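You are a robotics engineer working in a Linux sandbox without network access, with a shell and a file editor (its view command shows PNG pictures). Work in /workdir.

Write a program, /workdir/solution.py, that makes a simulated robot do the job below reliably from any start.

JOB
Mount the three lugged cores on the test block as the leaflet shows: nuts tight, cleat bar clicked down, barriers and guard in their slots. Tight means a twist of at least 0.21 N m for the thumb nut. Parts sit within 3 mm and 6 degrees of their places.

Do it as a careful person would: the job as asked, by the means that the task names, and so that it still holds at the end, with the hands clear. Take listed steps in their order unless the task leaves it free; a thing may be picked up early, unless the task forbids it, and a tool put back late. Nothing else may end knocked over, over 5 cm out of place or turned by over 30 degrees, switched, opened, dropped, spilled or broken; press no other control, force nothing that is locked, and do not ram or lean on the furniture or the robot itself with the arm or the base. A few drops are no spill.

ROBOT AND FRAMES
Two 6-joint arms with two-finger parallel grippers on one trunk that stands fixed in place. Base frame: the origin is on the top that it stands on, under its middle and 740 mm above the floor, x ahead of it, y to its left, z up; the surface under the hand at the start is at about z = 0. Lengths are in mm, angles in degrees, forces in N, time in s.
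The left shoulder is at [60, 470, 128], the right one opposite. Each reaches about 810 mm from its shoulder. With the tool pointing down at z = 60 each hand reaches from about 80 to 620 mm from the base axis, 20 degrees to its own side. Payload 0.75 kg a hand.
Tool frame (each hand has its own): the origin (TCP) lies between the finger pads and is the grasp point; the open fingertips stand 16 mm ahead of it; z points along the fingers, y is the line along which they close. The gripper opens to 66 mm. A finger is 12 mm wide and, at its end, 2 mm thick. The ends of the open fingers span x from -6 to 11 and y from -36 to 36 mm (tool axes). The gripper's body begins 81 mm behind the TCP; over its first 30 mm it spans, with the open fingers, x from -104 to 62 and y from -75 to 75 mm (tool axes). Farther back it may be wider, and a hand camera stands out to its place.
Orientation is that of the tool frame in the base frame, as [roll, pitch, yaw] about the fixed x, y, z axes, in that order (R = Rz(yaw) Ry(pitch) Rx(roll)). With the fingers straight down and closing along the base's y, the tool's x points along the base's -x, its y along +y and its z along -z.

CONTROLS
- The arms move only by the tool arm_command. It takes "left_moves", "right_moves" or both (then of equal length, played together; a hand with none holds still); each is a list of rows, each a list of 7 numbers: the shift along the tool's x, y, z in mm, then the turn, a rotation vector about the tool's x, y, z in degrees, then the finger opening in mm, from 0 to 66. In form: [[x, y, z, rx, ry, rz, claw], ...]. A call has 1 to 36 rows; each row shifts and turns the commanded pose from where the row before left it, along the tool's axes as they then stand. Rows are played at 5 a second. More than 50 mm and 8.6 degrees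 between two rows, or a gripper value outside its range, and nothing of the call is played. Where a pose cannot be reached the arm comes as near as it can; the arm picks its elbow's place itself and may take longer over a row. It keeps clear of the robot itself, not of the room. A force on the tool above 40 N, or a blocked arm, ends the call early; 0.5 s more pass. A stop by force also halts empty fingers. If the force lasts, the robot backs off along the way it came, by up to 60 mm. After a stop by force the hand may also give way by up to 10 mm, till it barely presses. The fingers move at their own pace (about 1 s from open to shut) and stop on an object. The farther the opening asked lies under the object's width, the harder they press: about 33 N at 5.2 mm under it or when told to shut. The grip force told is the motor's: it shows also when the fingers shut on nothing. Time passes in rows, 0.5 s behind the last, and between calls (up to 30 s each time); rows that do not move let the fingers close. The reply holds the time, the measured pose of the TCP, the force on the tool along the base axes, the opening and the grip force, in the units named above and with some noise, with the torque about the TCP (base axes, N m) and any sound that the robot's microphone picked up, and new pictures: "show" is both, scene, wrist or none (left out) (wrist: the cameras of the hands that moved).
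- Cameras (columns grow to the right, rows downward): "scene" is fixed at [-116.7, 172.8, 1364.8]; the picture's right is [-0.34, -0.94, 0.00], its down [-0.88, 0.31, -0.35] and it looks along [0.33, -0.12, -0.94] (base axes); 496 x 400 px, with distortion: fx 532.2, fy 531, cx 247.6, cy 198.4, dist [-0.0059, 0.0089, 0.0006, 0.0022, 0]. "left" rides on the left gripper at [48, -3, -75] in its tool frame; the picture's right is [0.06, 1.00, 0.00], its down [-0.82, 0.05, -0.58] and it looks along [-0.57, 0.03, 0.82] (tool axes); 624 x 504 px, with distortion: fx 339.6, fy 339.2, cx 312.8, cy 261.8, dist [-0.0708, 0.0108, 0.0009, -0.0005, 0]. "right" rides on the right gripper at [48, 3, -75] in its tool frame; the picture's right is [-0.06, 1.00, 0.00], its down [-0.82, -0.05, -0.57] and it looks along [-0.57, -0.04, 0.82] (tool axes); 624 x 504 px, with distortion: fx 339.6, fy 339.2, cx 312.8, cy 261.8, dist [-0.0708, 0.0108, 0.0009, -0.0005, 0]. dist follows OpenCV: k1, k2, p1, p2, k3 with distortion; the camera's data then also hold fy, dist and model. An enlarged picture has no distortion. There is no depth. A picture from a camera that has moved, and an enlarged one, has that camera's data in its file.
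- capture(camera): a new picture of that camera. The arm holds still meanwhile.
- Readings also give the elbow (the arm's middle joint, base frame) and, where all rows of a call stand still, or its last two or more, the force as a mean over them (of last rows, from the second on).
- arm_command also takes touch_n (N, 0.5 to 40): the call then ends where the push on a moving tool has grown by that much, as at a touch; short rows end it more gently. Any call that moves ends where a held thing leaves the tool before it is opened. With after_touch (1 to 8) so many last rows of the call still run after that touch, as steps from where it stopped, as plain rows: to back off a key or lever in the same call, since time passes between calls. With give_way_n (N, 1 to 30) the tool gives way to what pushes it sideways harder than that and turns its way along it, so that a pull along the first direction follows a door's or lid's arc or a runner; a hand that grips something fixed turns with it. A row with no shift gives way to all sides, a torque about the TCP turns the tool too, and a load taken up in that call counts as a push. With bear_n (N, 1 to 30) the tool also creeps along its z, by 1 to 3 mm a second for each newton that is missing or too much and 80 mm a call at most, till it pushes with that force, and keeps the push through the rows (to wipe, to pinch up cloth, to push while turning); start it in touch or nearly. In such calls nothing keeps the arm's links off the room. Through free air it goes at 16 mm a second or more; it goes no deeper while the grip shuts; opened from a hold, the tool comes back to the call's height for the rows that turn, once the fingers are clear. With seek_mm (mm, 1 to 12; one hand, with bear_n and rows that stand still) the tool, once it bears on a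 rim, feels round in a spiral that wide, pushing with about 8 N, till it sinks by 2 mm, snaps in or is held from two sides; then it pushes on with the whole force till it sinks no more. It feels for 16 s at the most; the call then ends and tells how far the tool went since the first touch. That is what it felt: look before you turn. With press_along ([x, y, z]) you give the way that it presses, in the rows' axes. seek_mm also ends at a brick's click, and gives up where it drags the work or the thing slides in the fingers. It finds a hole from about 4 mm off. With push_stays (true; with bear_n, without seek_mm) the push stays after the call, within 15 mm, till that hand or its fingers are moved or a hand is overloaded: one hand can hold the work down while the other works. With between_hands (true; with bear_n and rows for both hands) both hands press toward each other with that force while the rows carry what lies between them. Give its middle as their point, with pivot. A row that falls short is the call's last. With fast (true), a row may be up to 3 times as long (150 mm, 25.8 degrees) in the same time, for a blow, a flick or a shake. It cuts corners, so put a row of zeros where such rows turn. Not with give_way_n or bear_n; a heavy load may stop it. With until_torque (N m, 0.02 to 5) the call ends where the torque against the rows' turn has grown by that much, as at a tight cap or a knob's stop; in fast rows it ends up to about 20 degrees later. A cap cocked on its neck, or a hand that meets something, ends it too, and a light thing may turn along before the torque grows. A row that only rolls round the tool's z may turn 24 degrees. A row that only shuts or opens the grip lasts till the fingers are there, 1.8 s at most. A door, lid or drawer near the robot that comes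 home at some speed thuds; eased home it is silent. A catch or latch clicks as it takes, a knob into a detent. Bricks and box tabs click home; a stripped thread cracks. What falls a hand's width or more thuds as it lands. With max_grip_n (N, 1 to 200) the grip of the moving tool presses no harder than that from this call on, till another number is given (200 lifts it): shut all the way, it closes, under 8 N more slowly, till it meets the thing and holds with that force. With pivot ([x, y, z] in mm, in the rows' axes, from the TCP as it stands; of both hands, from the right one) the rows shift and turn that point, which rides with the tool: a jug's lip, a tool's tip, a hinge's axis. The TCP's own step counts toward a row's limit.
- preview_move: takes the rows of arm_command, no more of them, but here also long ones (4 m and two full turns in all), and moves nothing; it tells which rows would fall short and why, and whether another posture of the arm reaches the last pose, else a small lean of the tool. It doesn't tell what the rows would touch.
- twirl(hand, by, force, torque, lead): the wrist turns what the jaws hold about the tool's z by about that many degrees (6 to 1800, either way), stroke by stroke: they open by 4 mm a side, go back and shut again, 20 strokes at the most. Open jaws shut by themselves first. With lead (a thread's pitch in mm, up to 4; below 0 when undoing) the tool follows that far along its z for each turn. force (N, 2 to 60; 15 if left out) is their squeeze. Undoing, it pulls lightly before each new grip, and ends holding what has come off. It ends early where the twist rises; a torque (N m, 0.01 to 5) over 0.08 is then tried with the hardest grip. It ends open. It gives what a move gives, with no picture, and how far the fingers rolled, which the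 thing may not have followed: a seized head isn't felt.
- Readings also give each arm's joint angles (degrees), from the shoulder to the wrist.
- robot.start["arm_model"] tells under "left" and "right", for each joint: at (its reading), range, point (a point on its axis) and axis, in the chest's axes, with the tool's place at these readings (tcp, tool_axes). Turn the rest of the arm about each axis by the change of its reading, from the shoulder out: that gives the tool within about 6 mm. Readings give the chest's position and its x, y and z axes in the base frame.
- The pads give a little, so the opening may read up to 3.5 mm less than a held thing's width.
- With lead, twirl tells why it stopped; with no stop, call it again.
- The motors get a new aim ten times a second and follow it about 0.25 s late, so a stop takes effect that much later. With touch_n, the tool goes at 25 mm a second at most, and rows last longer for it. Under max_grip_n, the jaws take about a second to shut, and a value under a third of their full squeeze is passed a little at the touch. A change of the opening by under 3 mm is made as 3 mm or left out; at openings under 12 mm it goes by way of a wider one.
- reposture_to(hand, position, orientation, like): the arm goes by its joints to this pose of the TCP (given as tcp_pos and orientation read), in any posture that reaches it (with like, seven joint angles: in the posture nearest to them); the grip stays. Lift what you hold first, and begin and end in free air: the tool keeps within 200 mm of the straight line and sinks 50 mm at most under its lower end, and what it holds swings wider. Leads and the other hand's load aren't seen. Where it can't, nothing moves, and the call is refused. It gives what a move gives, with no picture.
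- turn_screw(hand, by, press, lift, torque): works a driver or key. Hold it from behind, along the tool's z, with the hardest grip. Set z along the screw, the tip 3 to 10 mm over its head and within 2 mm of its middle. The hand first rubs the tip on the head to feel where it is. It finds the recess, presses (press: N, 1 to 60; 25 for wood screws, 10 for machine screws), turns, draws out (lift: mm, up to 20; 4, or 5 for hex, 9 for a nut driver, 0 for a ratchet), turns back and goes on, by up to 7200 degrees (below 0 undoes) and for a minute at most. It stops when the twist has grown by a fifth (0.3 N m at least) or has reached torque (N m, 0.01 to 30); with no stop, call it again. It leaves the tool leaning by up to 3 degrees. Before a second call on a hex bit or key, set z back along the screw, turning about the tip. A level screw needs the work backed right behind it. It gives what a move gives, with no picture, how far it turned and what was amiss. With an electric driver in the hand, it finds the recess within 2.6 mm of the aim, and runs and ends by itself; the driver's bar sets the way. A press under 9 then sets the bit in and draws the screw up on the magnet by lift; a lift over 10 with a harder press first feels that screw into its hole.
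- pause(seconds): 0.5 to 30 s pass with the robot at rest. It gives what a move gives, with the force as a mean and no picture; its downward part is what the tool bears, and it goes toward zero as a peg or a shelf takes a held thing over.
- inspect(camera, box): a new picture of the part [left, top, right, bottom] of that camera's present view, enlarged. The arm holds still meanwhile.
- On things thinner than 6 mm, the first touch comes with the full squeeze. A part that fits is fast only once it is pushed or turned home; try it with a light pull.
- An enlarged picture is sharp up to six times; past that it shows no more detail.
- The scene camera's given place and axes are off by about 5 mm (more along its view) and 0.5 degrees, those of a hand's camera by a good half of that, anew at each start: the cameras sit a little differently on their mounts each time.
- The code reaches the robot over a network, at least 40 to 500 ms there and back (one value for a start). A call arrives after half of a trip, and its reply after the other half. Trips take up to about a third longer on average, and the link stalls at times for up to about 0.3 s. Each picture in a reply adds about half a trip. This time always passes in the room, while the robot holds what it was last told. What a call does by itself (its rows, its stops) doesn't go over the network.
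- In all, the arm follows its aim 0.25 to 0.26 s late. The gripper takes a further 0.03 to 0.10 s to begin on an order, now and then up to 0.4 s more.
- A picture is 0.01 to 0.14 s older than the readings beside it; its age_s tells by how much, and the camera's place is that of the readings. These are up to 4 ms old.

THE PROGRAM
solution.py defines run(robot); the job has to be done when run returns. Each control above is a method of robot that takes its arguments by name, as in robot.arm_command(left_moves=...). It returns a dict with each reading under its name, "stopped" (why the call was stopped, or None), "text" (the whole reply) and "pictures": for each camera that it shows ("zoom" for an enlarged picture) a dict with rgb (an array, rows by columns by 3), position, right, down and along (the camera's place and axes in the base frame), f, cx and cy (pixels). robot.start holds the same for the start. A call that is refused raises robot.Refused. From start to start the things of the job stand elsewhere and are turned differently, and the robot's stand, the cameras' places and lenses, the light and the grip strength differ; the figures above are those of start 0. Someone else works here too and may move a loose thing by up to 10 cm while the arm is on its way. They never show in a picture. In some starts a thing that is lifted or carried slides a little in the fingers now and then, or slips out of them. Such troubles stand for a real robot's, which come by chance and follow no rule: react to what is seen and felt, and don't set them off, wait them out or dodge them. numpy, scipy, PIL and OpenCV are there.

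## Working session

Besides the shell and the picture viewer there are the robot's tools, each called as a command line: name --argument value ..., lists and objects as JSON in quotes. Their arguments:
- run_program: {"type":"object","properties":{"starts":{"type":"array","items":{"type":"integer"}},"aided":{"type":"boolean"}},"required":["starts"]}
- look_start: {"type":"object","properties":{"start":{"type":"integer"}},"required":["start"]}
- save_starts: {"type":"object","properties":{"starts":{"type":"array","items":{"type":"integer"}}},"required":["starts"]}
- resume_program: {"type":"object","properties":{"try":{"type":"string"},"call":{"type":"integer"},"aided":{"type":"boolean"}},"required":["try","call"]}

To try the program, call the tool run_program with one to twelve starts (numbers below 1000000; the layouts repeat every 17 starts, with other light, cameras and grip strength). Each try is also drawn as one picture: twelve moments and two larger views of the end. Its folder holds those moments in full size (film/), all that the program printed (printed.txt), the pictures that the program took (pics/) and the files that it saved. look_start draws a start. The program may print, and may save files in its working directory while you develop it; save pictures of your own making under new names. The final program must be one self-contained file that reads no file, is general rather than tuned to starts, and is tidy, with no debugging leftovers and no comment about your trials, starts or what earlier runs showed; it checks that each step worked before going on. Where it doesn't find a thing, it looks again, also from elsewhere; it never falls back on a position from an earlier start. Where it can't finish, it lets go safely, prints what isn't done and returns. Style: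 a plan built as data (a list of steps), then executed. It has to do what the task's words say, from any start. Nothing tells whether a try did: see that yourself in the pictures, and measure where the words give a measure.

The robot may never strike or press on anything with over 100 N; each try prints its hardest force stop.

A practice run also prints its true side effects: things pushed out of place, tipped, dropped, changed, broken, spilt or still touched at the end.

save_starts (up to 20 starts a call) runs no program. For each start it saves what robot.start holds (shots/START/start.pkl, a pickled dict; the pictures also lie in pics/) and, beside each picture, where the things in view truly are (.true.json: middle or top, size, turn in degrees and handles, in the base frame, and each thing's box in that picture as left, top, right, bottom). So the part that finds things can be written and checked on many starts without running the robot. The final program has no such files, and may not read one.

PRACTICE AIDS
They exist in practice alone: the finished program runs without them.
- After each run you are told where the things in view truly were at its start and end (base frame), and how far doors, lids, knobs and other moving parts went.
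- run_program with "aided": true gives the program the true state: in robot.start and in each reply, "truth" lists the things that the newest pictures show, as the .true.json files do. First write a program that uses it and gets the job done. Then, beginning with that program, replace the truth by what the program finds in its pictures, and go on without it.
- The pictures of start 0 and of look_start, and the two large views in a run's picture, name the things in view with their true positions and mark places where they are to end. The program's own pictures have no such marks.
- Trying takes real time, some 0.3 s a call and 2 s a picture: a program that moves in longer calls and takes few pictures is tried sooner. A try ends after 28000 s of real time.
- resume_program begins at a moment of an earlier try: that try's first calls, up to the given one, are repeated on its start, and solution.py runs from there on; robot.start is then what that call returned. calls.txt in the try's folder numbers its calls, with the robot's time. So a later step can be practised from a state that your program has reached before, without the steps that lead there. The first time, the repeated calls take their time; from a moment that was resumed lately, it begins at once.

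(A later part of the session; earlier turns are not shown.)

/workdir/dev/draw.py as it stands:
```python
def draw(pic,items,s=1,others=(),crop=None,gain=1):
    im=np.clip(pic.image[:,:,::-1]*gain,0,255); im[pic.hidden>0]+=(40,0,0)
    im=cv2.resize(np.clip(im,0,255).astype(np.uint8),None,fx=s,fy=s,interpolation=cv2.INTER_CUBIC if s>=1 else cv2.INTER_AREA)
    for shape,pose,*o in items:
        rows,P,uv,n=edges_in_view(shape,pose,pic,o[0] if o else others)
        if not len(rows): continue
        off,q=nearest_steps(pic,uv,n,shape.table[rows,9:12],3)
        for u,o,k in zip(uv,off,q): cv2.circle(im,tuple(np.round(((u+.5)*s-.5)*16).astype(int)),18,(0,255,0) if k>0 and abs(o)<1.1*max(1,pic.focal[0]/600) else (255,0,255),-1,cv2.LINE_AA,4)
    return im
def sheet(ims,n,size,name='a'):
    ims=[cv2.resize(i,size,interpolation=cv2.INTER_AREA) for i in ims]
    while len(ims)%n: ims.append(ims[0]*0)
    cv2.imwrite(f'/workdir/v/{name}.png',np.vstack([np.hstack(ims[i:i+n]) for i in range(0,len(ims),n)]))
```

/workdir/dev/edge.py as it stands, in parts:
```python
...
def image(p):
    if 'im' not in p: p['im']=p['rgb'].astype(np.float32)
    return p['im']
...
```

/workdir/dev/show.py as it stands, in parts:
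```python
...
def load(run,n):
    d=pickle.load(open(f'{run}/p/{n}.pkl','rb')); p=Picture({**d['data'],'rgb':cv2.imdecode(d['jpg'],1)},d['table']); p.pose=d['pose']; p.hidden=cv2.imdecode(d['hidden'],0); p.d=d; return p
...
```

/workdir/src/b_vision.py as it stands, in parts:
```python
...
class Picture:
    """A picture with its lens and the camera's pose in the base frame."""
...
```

```bash
cd /workdir; cat dev/harness.py; cat dev/drops.py; cat dev/off.py; cat dev/t16.py; cat dev/dr.sh; cat dev/build.py
```

```text
"""dev harness: logs, overlays, checkpoints"""
import glob,pickle,json,time,sys,os,traceback
for _f in sorted(glob.glob('/workdir/src/*.py')): exec(compile(open(_f).read(),_f,'exec'))
np.set_printoptions(precision=2,suppress=True,linewidth=170)
exec(open('/workdir/dev/draw.py').read())
LOG=open('log.txt','w',buffering=1); os.makedirs('p',exist_ok=True)
class Rec:
    def __init__(s,robot): s._r=robot; s.start=robot.start; s.Refused=robot.Refused; s.n=0; s.t=0; s.truth=robot.start.get('truth'); s.npic=0
    def __getattr__(s,k):
        if k.startswith('__'): raise AttributeError(k)
        def f(**kw):
            r=getattr(s._r,k)(**kw); s.n+=1; s.t=r.get('time_s',s.t); s.truth=r.get('truth') or s.truth
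            if k!='capture': CALLS.append((s.n,k,kw,{a:b for a,b in r.items() if a not in('pictures','truth')}))
            if k!='capture':
                side='left' if 'left_moves' in kw or kw.get('hand')=='left' else 'right'
                odd=[l for l in r['text'].split('\n') if not any(l.startswith(a) for a in ('time_s','left_','right_','chest')) and 'joints allow' not in l and 'stops so far' not in l]
                opt={a:b for a,b in kw.items() if not a.endswith('_moves') and a!='show'}
                if VERBOSE or odd and odd!=[''] or r.get('stopped'): log(f'  {k}',side,r.get(side+'_tcp_pos') if r.get('stopped') else '',opt or '',len(kw.get(side+'_moves',[])),'STOP '+str(r['stopped']) if r.get('stopped') else '',' | '.join(odd)[:400],'F',r.get(side+'_ft_force'),'T',r.get(side+'_torque'),'w',r.get(side+'_grip_width'))
            return r
        return f
VERBOSE=False; CALLS=[]
REC=None
def log(*a): print(f'[{REC.n} {REC.t:.0f}]',*a,file=LOG)
def P(T): 
    return 'None' if T is None else '(%.1f %.1f %.1f | %.1f t%.1f)'%(*T[:3,3],yaw_of(T),tilt_of(T))
def TW(t): return '('+' '.join('%.1f'%x for x in t)+')'
def name_of(shape):
    for k in KINDS:
        if k.shape is shape: return k.name
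        if k.fallen and k.fallen.shape is shape: return k.name+'*'
    return 'block' if shape is BLOCK else 'fingers'
FITS=[]; LASTFIT=[None]
_fit_shape=fit_shape
def fit_shape(shape,pictures,guess,prior,reaches=(8,5,3,2),others=(),start=None):
    f=_fit_shape(shape,pictures,guess,prior,reaches,others,start)
    pic=pictures[-1]; LASTFIT[0]=f
    if not hasattr(pic,'n'): pic.n=REC.n
    if len(pictures)==1 or 0: FITS.append((pic.n,name_of(shape),guess,f.pose,f.seen,f.met,[(name_of(s) if s is not LEAFLET else None,p) for s,p in others]))
    return f
_picture=Hand.picture
def picture(self,data):
    p=_picture(self,data); p.n=REC.n; os.makedirs('p',exist_ok=True)
    pickle.dump(dict(jpg=cv2.imencode('.png',np.asarray(data['rgb'],np.uint8))[1],data={k:v for k,v in data.items() if k!='rgb'},pose=p.pose,hidden=cv2.imencode('.png',p.hidden)[1],table=p.table,tool=self.tool,side=self.side,width=self.width,truth=REC.truth),open(f'p/{p.n}.pkl','wb'))
    return p
Hand.picture=picture
def wrap_log(cls,name,after=None,before=None):
    old=getattr(cls,name)
    def f(*a,**k):
        if before: before(*a,**k)
        try: r=old(*a,**k)
        except Trouble as e:
            if not getattr(e,'logged',0): log('TROUBLE in',name,':',e); e.logged=1
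            raise
        if after: after(r,*a,**k)
        return r
    setattr(cls,name,f)
def start(robot):
    global REC
    REC=Rec(robot); return REC
def finish(): pickle.dump(FITS,open('fits.pkl','wb'))
wrap_log(Calibration,'add',lambda r,c,h,p,f,of_block=True: log('cal',h.side,f.met,f.seen,TW(between(c.block,f.pose)) if of_block else TW(to_twist(f.pose))))
wrap_log(Bench,'calibrate',lambda r,b,g: log('calibrated',r,P(b.block),'from',P(g),*[TW(h.offsets) for h in b.hands]))
wrap_log(Bench,'spot',lambda r,b,part,p,g,radius=30: log('spot',part.kind.name,P(g),'->',P(r),[(f[5],f[4]) for f in FITS if f[0]==p.n and f[1]==part.kind.name]))
def _sv(p,b):
    p.n=REC.n; pickle.dump((p.image.astype(np.uint8),{k:v for k,v in p.__dict__.items() if k!='image'},b.block,b.leaflet,REC.truth),open(f'p/s{p.n}.pkl','wb'))
wrap_log(Bench,'overview',_sv)
wrap_log(Bench,'move')
wrap_log(Carry,'pick_up',before=lambda c: log('PICK',c.kind.name,c.hand.side,'grasp',TW(to_twist(c.grasp.pose)),'cost %.1f %.1f'%(c.leg.pick.cost,c.leg.drop.cost),'open',c.leg.pick.opening,c.leg.drop.opening,P(c.leg.pick.place),'->',P(c.leg.drop.place),'' if c.leg.last else 'RELAY'))
wrap_log(Carry,'sight_part',lambda r,c,place,reaches: log(' part',TW(between(place,FITS[-1][3])),FITS[-1][5],FITS[-1][4]))
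def _hl(r,c,p,**k):
    if c.edge_on: return
    fs=[f for f in FITS[-80:] if f[0]==p.n and f[1].strip('*')==c.kind.name]; b=max(fs,key=lambda f:f[5]**2/max(f[4],1)); log(' hold',TW(to_twist(c.hand.held[1]@c.grasp.pose)),fs[0][5],fs[0][4],*(('slid',b[5],b[4]) if len(fs)>1 else ()),'w',c.hand.width)
wrap_log(Carry,'sight_hold',_hl)
wrap_log(Carry,'sight_both',lambda r,c: log('   block',TW(between(c.bench.block,FITS[-1][3])) if c.on_block is not None else '',FITS[-1][5],FITS[-1][4],'part off',TW(between(c.place,c.pose))))
def _as(r,c):
    fs=[f for f in FITS[-80:] if f[0]==FITS[-1][0]]; ps=[f for f in fs if f[1]!='block']; b=max(ps,key=lambda f:f[5]**2/max(f[4],1))
    log(' ASIDE bias',TW(to_twist(c.bias)),ps[0][5],ps[0][4],*(('slid',b[5],b[4]) if len(ps)>1 else ()),fs[0][1],TW(between(c.bench.block,fs[0][3])),fs[0][5],fs[0][4],'pic',FITS[-1][0])
wrap_log(Carry,'sight_from_aside',_as)
wrap_log(Carry,'go_in',lambda r,c,e: log(' GO_IN',r,TW(between(c.place,c.pose)),'F',c.hand.reply[c.hand.side+'_ft_force']))
N0=[0]
wrap_log(Hand,'settle',before=lambda *a,**k: N0.__setitem__(0,REC.n),after=lambda r,h,pose,point=NONE,**k: log(' settled',REC.n-N0[0],'el %.0f'%h.joints[2],TW(apply(h.tool,point)-apply(pose,point)),TW(between(pose,h.tool)[3:])))
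wrap_log(Hand,'lower_to',lambda r,h,z,**k: log(' lowered %.1f'%(h.tool[2,3]-z),r,'F',h.reply[h.side+'_ft_force']))
def save_state(b,name):
    hs=b.hands; rb=b.robot
    st=dict(hands=[{k:v for k,v in h.__dict__.items() if k not in('robot','held','reply')} for h in hs],held=[h.held and (b.parts.index(h.held[0]),h.held[1]) for h in hs],bench={k:v for k,v in b.__dict__.items() if k not in('robot','hands','parts')},parts=[{k:v for k,v in p.__dict__.items() if k not in('kind','failed_holds')} for p in b.parts],n=REC.n)
    pickle.dump(st,open(f'state_{name}.pkl','wb')); log('STATE',name)
def load_state(robot,path):
    st=pickle.load(open(glob.glob('/workdir/runs/'+path)[0],'rb')); b=Bench.__new__(Bench); b.__dict__.update(st['bench']); b.robot=robot; b.hands=[]
    b.parts=[Part(k) for k in KINDS for _ in range(k.count)]
    for p,d in zip(b.parts,st['parts']): p.__dict__.update(d); p.failed_holds=[]
    for d,held in zip(st['hands'],st['held']):
        h=Hand.__new__(Hand); h.__dict__.update(d); h.robot=robot; h.held=held and (b.parts[held[0]],held[1]); b.hands.append(h)
    REC.n=st['n']; return b
MOVES=[]
_follow=Hand.follow
def follow(self,path,*a,**o):
    q0,s0=self.joints,self.drag; r=_follow(self,path,*a,**o)
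    if len(path): MOVES.append((REC.n,self.side,q0,s0,np.array(path),self.joints,self.drag,r,sys._getframe(1).f_code.co_name,sys._getframe(2).f_code.co_name,self.reply[self.side+'_ft_force']))
    return r
Hand.follow=follow
def finish(): pickle.dump(FITS,open('fits.pkl','wb')); pickle.dump(MOVES,open('moves.pkl','wb')); pickle.dump(({a:b for a,b in REC.start.items() if a not in('pictures','truth')},CALLS),open('calls.pkl','wb'))
def wrap_fn(name,after=None,before=None):
    old=globals()[name]
    def f(*a,**k):
        if before: before(*a,**k)
        try: r=old(*a,**k)
        except Trouble as e:
            if not getattr(e,'logged',0): log('TROUBLE in',name,':',e); e.logged=1
            raise
        if after: after(r,*a,**k)
        return r
    globals()[name]=f
wrap_fn('mount',before=lambda b,step: log('STEP',step.name))
wrap_fn('carry_out',before=lambda b,step: save_state(b,str([s is step for s in PLAN].index(True))))
wrap_fn('check',lambda r,b,h,part,ob: log(' CHECK',part.kind.name,TW(between(b.block@ob,part.kind.nearest_turn(part.pose,b.block@ob))),FITS[-1][5],FITS[-1][4]))
wrap_log(Tightening,'run',before=lambda t: log('TIGHTEN',t.hand.side,TW(to_twist(t.grasp.pose)),t.middle,t.sweep,'h %.1f'%t.height))
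TWISTS=[]
wrap_log(Tightening,'swing',lambda r,t,a,b,o,**k: TWISTS.append('%.2f'%t.hand.twist) if o==0 else None)
wrap_log(Tightening,'draw_tight',lambda r,t: (log(' tight',r,'h %.1f fr %.2f'%(t.height,np.median(t.frictions)),*TWISTS),TWISTS.clear()),before=lambda t: TWISTS.append('|'))
wrap_log(Hand,'press',lambda r,h,n,**k: log(' pressed',n,P(h.tool),h.reply[h.side+'_ft_force']))
def truth_near(kind,pose):
    ts=REC.truth or []; ts=ts.get('things',[]) if isinstance(ts,dict) else ts
    ts=[t for t in ts if kind.name.split()[-1] in t['name'] and 'centre' in t]
    if not ts or pose is None: return 'truth',[(t['centre'],t.get('tilt')) for t in ts]
    t=min(ts,key=lambda t:np.linalg.norm(np.array(t['centre'])-apply(pose,kind.middle))); return 'truth',t['centre'],t.get('tilt'),TW(apply(pose,kind.middle))
def _fa(r,shape,pics,starts,others):
    for p in pics: FITS.append((p.n,name_of(shape),r.pose,r.pose,r.seen,r.met,[(name_of(s) if s is not LEAFLET else None,q) for s,q in others]))
    log(' anyhow',name_of(shape),[p.n for p in pics],len(starts),P(r.pose),r.met,r.seen)
wrap_fn('fit_anyhow',_fa)
wrap_log(Bench,'find_fallen',lambda r,b,part,point,tries=2: log('FALLEN',part.kind.name,TW(point),'->',P(part.pose),part.fallen,truth_near(part.kind,part.pose)))
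_run=run
def run(robot,state=None):
    global PLAN
    robot=start(robot)
    try:
        if state:
            b=load_state(robot,state)
            for step in PLAN[int(state.split('_')[-1][:-4]):]: carry_out(b,step)
        else: _run(robot)
    except Trouble as e: log('END',e)
    except Exception: log(traceback.format_exc()); raise
    finally: log('FINISHED'); finish()
"""experiment: drop parts on purpose, then recover them"""
def drop(b,part,rng,where=None,tilt=40,height=(90,190)):
    leg=next_leg(b,part,None); c=Carry(b,part,leg); c.pick_up(); h=c.hand
    ob=b.obstacles()
    for _ in range(500):
        xy=(rng.uniform(170,400),h.sign*rng.uniform(0,380)) if where is None else apply(b.block,(rng.uniform(-120,120),rng.uniform(-80,80),0))[:2]
        tool=level(*xy,rng.uniform(*height)+(part.kind is GUARD)*60,rng.uniform(0,360))@to_pose([0,0,0,*rng.uniform(-tilt,tilt,2),0])@DOWN
        q=h.joints_for(tool)
        if q is not None and h.leeway(q)>8 and room_at(h,q,ob)>30: break
    b.travel(h,tool); log('DROP',part.kind.name,P(c.pose)); h.held=None; h.grip(min(c.grasp.width+15,66)); h.play(np.zeros((10,6)))
    part.fallen,part.last_seen=True,h.tool[:3,3]*(1,1,0); h.back_off()
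def recover(b,part):
    for k in range(4):
        try:
            b.take_stock(part.kind)
            if part.pose is None: log('NOT FOUND'); return False
            if part.fallen: make_room(b,part); bring(b,part,None)
            if part.fallen: continue
            log('RECOVERED',part.kind.name,P(part.pose)); return True
        except Trouble as e: log('again:',e)
def experiment(robot,kinds,state=None,steps=0,where=None,**k):
    robot=start(robot); rng=np.random.default_rng(int(abs(robot.start['left_tcp_pos'][0])*10))
    try:
        if state: b=load_state(robot,state)
        else:
            b=Bench(robot); b.prepare(); b.take_stock(NUT)
            for step in PLAN[:steps]: carry_out(b,step)
        for i,kind in enumerate(kinds):
            save_state(b,f'd{i}'); log('STEP',kind.name)
            parts=[p for p in b.parts if p.kind is kind and p.pose is not None and not p.fallen and not p.mounted]
            if not parts: continue
            try: drop(b,parts[0],rng,where,**k)
            except Trouble as e: log('drop failed',e); [setattr(h,'held',None) for h in b.hands]
            save_state(b,f'r{i}'); recover(b,parts[0])
    except Exception: log(traceback.format_exc()); raise
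    finally: log('FINISHED'); finish()
"""offline bench from a state file"""
exec(open('/workdir/dev/core.py').read())
def P(T): return 'None' if T is None else '(%.0f %.0f %.0f | %.0f t%.0f)'%(*T[:3,3],yaw_of(T),tilt_of(T))
def TW(t): return '('+' '.join('%.1f'%x for x in t)+')'
def load(path):
    st=pickle.load(open(glob.glob('/workdir/runs/'+path)[0],'rb')); b=Bench.__new__(Bench); b.__dict__.update(st['bench']); b.robot=None; b.hands=[]
    b.parts=[Part(k) for k in KINDS for _ in range(k.count)]
    for p,d in zip(b.parts,st['parts']): p.__dict__.update(d); p.failed_holds=[]
    for d,held in zip(st['hands'],st['held']):
        h=Hand.__new__(Hand); h.__dict__.update(d); h.robot=None; h.held=held and (b.parts[held[0]],held[1]); b.hands.append(h)
    return b
def why(hand,grasp,place,obstacles,lift=None):
    lift=LIFT if lift is None else lift
    tool=place@grasp.pose
    ps=[arm_joints(hand.shoulder,shift(z=h)@tool) for h in (0,lift)]
    if any(j is None for j in ps): return 'far'
    for k,j in enumerate(ps):
        if hand.leeway(j)<0:
            r=(j-hand.offsets)*(hand.sign,1,1,1,1,1); lw=np.minimum(r-JOINT_RANGE[0],JOINT_RANGE[1]-r)
            return 'joint%d@%d'%(lw.argmin(),k)
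    if height_over_table(tool,grasp.width)<1: return 'table'
    op=min(grasp.width+8,OPEN); arms=[hand.bodies(j,op) for j in ps]
    if min(clearance(solids(a[2:]),obstacles) for a in arms)<=0: return 'obst'
    if min(clearance(solids(a[4:]),solids(a[:2]))-22 for a in arms)<=0: return 'self'
    if height_over_table(tool,op)<=.5: return 'table2'
    return 'ok'
from off import *
b=load(sys.argv[1]+'/state_1.pkl'); rng=np.random.default_rng(int(sys.argv[2]))
for kind in (NUT,CORES['blue'],BAR,GUARD,BARRIER):
  for rep in range(2):
    part=[p for p in b.parts if p.kind is kind][0]; old=part.pose; part.fallen=True
    rest=kind.fallen.rests[-1-(kind is GUARD)*(1+rep)-2*(kind is BAR)*rep]
    while True:
        part.pose=level(rng.uniform(120,450),rng.uniform(-450,450),0,rng.uniform(0,360))@rest
        if clearance(solids([(part.pose,kind.shape.bulk)]),b.obstacles(part))>3: break
    for i in range(5):
        t=time.time()
        try: leg=next_leg(b,part,None)
        except Trouble as e: print(e,P(part.pose),time.time()-t); break
        print(' '*i,kind.name,leg.hand.side,'w',leg.grasp.width,'lean %.0f %.0f'%(180-tilt_of(leg.pick.tool),180-tilt_of(leg.drop.tool)),'cost %.1f %.1f'%(leg.pick.cost,leg.drop.cost),P(part.pose),'->',P(leg.drop.place),'%.1fs'%(time.time()-t))
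        part.pose=grounded(kind,shift(z=-5*(0.1<abs(leg.drop.place[2,2])<.99))@leg.drop.place)
        if tilt_of(part.pose)<50: break
        if kind is BAR and 130<tilt_of(part.pose)<150: part.pose=level(*part.pose[:2,3],0,0)@turn(2,np.degrees(np.arctan2(part.pose[1,0],part.pose[0,0])))@kind.fallen.rests[2]
    part.pose=old; part.fallen=False
#!/bin/bash
d=$(ls -d /workdir/runs/${1/_/*_start} | tail -1)
grep -E "STEP|DROP|FALLEN|anyhow|PICK|TROUBLE|RECOV|NOT F|again|STOP|drop failed|GO_IN F|Error" $d/log.txt | sed 's/grasp ([^)]*) //; s/np.float64//g' | awk -F'[][ ]' -v a=${2:-0} -v b=${3:-9999} '$2>=a && $2<=b' | cut -c1-${W:-175} | head -${N:-90}
"""build.py [dev]: writes solution.py"""
import glob,sys
if 'dev' in sys.argv:
    open('/workdir/solution.py','w').write("exec(open('/workdir/dev/harness.py').read())\n")
else:
    text='\n\n\n'.join(open(f).read().strip('\n') for f in sorted(glob.glob('/workdir/src/*.py')))+'\n'
    text='\n'.join(l.rstrip() for l in text.split('\n'))
    while '\n\n\n\n' in text: text=text.replace('\n\n\n\n','\n\n\n')
    open('/workdir/solution.py','w').write(text); compile(text,'solution.py','exec'); print(len(text.split('\n')),'lines')
```

```bash
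cd /workdir; for f in runs/03[3-7]*/log.txt; do if grep -q "slipped out" $f; then echo "== $f"; grep -B4 "slipped out" $f | cut -c1-230 | sed 's/grasp ([^)]*) //' | head -6; fi; done
```

```text
== runs/033_start5/log.txt
[308 885]  settled 6 el 56 (-0.0 -0.2 -1.2) (-0.0 0.3 -0.2)
[310 889]  lowered 1.6 True F [1.7, -2.9, 3.1]
[314 895]  hold (-0.0 -0.0 0.2 -0.1 -1.0 0.3) px 0.7 46 61 w 26.0
[315 899]   arm_command left  16 STOP stopped in row 12 (left hand): the held thing left the tool; the commanded pose is now the measured one stopped in row 12 (left hand): the held thing left the tool; the commanded pose is now t
[315 899] TROUBLE in move : the thumb nut slipped out of the fingers
== runs/034_start0/log.txt
[708 1752]  settled 2 el 131 (-0.1 -0.7 0.3) (0.3 0.3 0.2)
[709 1754]  lowered 0.8 True F [2.4, -1.9, 4.9]
[713 1760]  hold (1.6 0.3 2.8 -0.2 -0.0 -0.1) 74 74 w 15.4
[714 1763]   arm_command left [340.0, 397.5, 196.2]  25 STOP stopped in row 5 (left hand): the held thing left the tool; the commanded pose is now the measured one stopped in row 5 (left hand): the held thing left the tool; the co
[714 1763] TROUBLE in move : the guard slipped out of the fingers
== runs/036_start23/log.txt
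[401 1031]  settled 4 el 140 (0.5 0.1 -0.1) (-0.0 0.4 0.1)
[402 1033]  lowered -0.2 True F [1.6, 1.3, 3.7]
[406 1038]  hold (-1.1 0.0 -0.4 0.4 -0.4 -0.3) 47 48 w 28.0
[407 1041]   arm_command right [231.4, -196.0, 113.1]  18 STOP stopped in row 9 (right hand): the held thing left the tool; the commanded pose is now the measured one stopped in row 9 (right hand): the held thing left the tool; th
[407 1041] TROUBLE in move : the thumb nut slipped out of the fingers
== runs/036_start27/log.txt
[127 288]  part (-0.2 0.2 -0.3 0.6 0.1 -0.0) 99 100
[130 293]  settled 2 el 50 (0.1 -0.2 -1.0) (0.0 -0.1 0.1)
[131 295]  lowered -1.1 True F [-1.8, -3.7, 4.0]
[133 299]   arm_command right [248.0, 151.6, 30.4]  7 STOP stopped in row 7 (right hand): the held thing left the tool; the commanded pose is now the measured one stopped in row 7 (right hand): the held thing left the tool; the co
[133 299] TROUBLE in pick_up : the yellow core slipped out of the fingers
--
```

```bash
cd /workdir; for f in runs/03[3-7]*/log.txt; do if grep -q "left the tool" $f; then echo "== $f"; grep -E "PICK|left the tool" $f | grep -B1 "left the tool" | cut -c1-150 | sed 's/grasp ([^)]*) //' | head -6; fi; done; ls runs/037_start13; grep -n -i "left the tool\|slip" runs/037_start13/*.txt | cut -c1-300 | head
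```

```text
== runs/033_start5/log.txt
[296 857] PICK thumb nut left cost 0.5 0.3 open 51 51 (370.0 -39.1 -0.8 | -75.2 t0.3) -> (325.5 149.4 43.0 | -15.2
[315 899]   arm_command left  16 STOP stopped in row 12 (left hand): the held thing left the tool; the commanded pose is now the measured one stopped 
== runs/034_start0/log.txt
[701 1741] PICK guard left cost 0.3 0.6 open 38 38 (330.4 400.4 0.1 | 29.9 t0.1) -> (376.5 1.6 12.0 | -89.8 t0.0) 
[714 1763]   arm_command left [340.0, 397.5, 196.2]  25 STOP stopped in row 5 (left hand): the held thing left the tool; the commanded pose is now the
== runs/036_start23/log.txt
[392 1014] PICK thumb nut right cost 0.2 0.2 open 51 51 (121.0 -269.5 0.0 | 45.0 t0.0) -> (372.3 -172.7 43.0 | 1
[407 1041]   arm_command right [231.4, -196.0, 113.1]  18 STOP stopped in row 9 (right hand): the held thing left the tool; the commanded pose is now 
== runs/036_start27/log.txt
[122 274] PICK yellow core right cost 1.6 0.6 open 40 40 (250.5 160.0 0.0 | -179.9 t0.0) -> (210.3 -99.8 32.0 |
[133 299]   arm_command right [248.0, 151.6, 30.4]  7 STOP stopped in row 7 (right hand): the held thing left the tool; the commanded pose is now the 
--
[175 378] PICK blue core left cost 1.1 0.1 open 40 40 (118.1 270.6 0.0 | 39.6 t0.0) -> (210.0 80.0 0.0 | -90.0 t
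[189 408]   arm_command left [159.9, 171.3, 89.0]  34 STOP stopped in row 21 (left hand): the held thing left the tool; the commanded pose is now the 
calls.txt
film
film.png
pics
printed.txt
solution.py
```

```bash
cd /workdir; ls runs/038_start1/p/s*.pkl runs/038_start8/p/s*.pkl; cat dev/core.py; cat dev/show.py; cat dev/sub.py; grep -E "DROP|STEP" runs/038_start[18]/log.txt | cut -c1-120
```

```text
runs/038_start1/p/s119.pkl
runs/038_start1/p/s144.pkl
runs/038_start1/p/s154.pkl
runs/038_start1/p/s155.pkl
runs/038_start1/p/s156.pkl
runs/038_start1/p/s174.pkl
runs/038_start1/p/s232.pkl
runs/038_start1/p/s275.pkl
runs/038_start1/p/s3.pkl
runs/038_start1/p/s31.pkl
runs/038_start1/p/s310.pkl
runs/038_start1/p/s345.pkl
runs/038_start1/p/s398.pkl
runs/038_start1/p/s424.pkl
runs/038_start1/p/s92.pkl
runs/038_start8/p/s123.pkl
runs/038_start8/p/s145.pkl
runs/038_start8/p/s154.pkl
runs/038_start8/p/s158.pkl
runs/038_start8/p/s167.pkl
runs/038_start8/p/s187.pkl
runs/038_start8/p/s213.pkl
runs/038_start8/p/s275.pkl
runs/038_start8/p/s3.pkl
runs/038_start8/p/s302.pkl
runs/038_start8/p/s32.pkl
runs/038_start8/p/s77.pkl
import glob,pickle,json,time,sys
for _f in sorted(glob.glob('/workdir/src/*.py')): exec(compile(open(_f).read(),_f,'exec'))
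np.set_printoptions(precision=2,suppress=True,linewidth=170)
exec(open('/workdir/dev/draw.py').read())
from core import *
SH={k.name:k.shape for k in KINDS}; SH['block']=BLOCK; SH.update({k.name+'*':k.fallen.shape for k in KINDS if k.fallen})
def load(run,n):
    d=pickle.load(open(f'{run}/p/{n}.pkl','rb')); p=Picture({**d['data'],'rgb':cv2.imdecode(d['jpg'],1)},d['table']); p.pose=d['pose']; p.hidden=cv2.imdecode(d['hidden'],0); p.d=d; return p
def rundir(r): return sorted(glob.glob(f'/workdir/runs/{r}'.replace('_','*_start')))[-1] if '_' in r else r
if __name__=='__main__':
    # show.py 014_0 52 54 ... [raw] [crop=x0,y0,x1,y1] [n=3]
    import os; os.system('rm -f /workdir/v/a.png'); ims=[]; opt=dict(a.split('=') for a in sys.argv if '=' in a)
    for a in sys.argv[1:]:
        if '=' in a: continue
        if '_' in a: run=rundir(a); F=pickle.load(open(run+'/fits.pkl','rb')); continue
        p=load(run,int(a)); best={}
        for f in F:
            if f[0]==int(a) and f[1] in SH and (f[1] not in best or f[5]>=best[f[1]][5]): best[f[1]]=f
        s=float(opt.get('s',1)); im=draw(p,[] if 'raw' in opt else [(SH[f[1]],f[3],[(SH[o],T) for o,T in f[6] if o in SH]) for f in best.values()],s,gain=float(opt.get('gain',1.2)))
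        if 'crop' in opt: x0,y0,x1,y1=[int(int(v)*s) for v in opt['crop'].split(',')]; im=im[y0:y1,x0:x1].copy()
        cv2.putText(im,a+' '+' '.join(f'{f[5]}/{f[4]}' for f in best.values()),(4,16),0,.5,(0,255,255),1); ims.append(im)
    n=int(opt.get('n',min(3,len(ims)))); z=float(opt.get('z',1)); sheet(ims,n,(int(ims[0].shape[1]*z),int(ims[0].shape[0]*z)))
def sub(p,*pairs):
    p='/workdir/'+p; s=open(p).read()
    for a,b in zip(pairs[::2],pairs[1::2]):
        assert s.count(a)==1,(s.count(a),a); s=s.replace(a,b)
    open(p,'w').write(s)
def cut(p,a,b,new):
    p='/workdir/'+p; s=open(p).read(); assert s.count(a)==1,(s.count(a),a); i=s.index(a); j=s.index(b,i+1) if b else len(s)
    open(p,'w').write(s[:i]+new+s[j:])
runs/038_start1/log.txt:[74 214] STEP thumb nut
runs/038_start1/log.txt:[87 240] DROP thumb nut (303.9 -123.3 120.2 | 47.1 t26.8)
runs/038_start1/log.txt:[100 271] STEP red core
runs/038_start1/log.txt:[114 311] DROP red core (188.3 285.4 121.4 | -92.7 t20.7)
runs/038_start1/log.txt:[125 338] STEP barrier
runs/038_start1/log.txt:[139 377] DROP barrier (246.8 -244.6 88.8 | -134.9 t13.2)
runs/038_start1/log.txt:[156 430] STEP thumb nut
runs/038_start1/log.txt:[169 484] DROP thumb nut (292.7 -342.2 81.4 | -7.9 t24.9)
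runs/038_start1/log.txt:[213 592] STEP blue core
runs/038_start1/log.txt:[227 630] DROP blue core (351.4 209.3 127.1 | -160.4 t28.3)
runs/038_start1/log.txt:[379 1025] STEP cleat bar
runs/038_start1/log.txt:[393 1067] DROP cleat bar (390.8 -99.0 157.8 | -174.9 t35.5)
runs/038_start1/log.txt:[404 1101] STEP guard
runs/038_start1/log.txt:[419 1146] DROP guard (273.7 246.9 153.1 | -52.7 t35.5)
runs/038_start8/log.txt:[57 172] STEP thumb nut
runs/038_start8/log.txt:[72 204] DROP thumb nut (338.6 -160.4 107.9 | -103.9 t23.0)
runs/038_start8/log.txt:[154 509] STEP red core
runs/038_start8/log.txt:[162 544] STEP barrier
runs/038_start8/log.txt:[169 562] STEP thumb nut
runs/038_start8/log.txt:[182 592] DROP thumb nut (383.4 -102.9 121.5 | -109.2 t29.9)
runs/038_start8/log.txt:[194 626] STEP blue core
runs/038_start8/log.txt:[208 665] DROP blue core (327.4 69.7 160.4 | -138.8 t51.3)
runs/038_start8/log.txt:[252 774] STEP cleat bar
runs/038_start8/log.txt:[269 824] DROP cleat bar (187.3 -344.6 153.6 | -152.1 t37.7)
runs/038_start8/log.txt:[282 863] STEP guard
runs/038_start8/log.txt:[297 910] DROP guard (162.8 281.4 159.1 | -64.3 t25.1)
```

```bash
cd /workdir/dev; cat > t17.py <<'E'
from core import *
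def ls(run,n):
    im,d,blk,leaf,truth=pickle.load(open(f'/workdir/runs/{run}/p/s{n}.pkl','rb')); p=Picture.__new__(Picture); p.__dict__.update(d); p.image=im.astype(np.float32); return p
ims=[]
for run,a,b in (('038_start1',31,92),('038_start1',156,174),('038_start1',398,424),('038_start8',32,77),('038_start8',167,187),('038_start8',275,302)):
    p,q=ls(run,a),ls(run,b)
    now,then=(np.log(cv2.GaussianBlur(x.image/x.table,(0,0),1)+.1) for x in (q,p))
    d=abs(now-then).max(2); print(p.table,q.table,np.percentile(d,[50,90,95]))
    im=q.image.copy()*1.1; im[(d>.12)]=im[d>.12]*.5+(128,0,128); im[q.hidden>0]*=.5
    ims.append(im.clip(0,255).astype(np.uint8))
im=np.vstack([np.hstack(ims[:3]),np.hstack(ims[3:])]); cv2.imwrite('/workdir/v/a.png',im[...,::-1])
E
python3 t17.py
```

```text
[209.09 203.06 170.73] [209.25 203.29 170.95] [0.   0.01 0.02]
[209.06 203.04 170.76] [208.63 202.69 170.31] [0.   0.01 0.01]
[209.59 203.52 171.  ] [210.75 204.45 171.94] [0.01 0.02 0.08]
[168.99 161.14 138.1 ] [169.07 161.25 138.26] [0.01 0.04 0.06]
[169.04 161.09 138.19] [168.91 161.06 138.08] [0.01 0.03 0.05]
[169.38 161.48 138.5 ] [169.58 161.73 138.75] [0.01 0.05 0.12]
```

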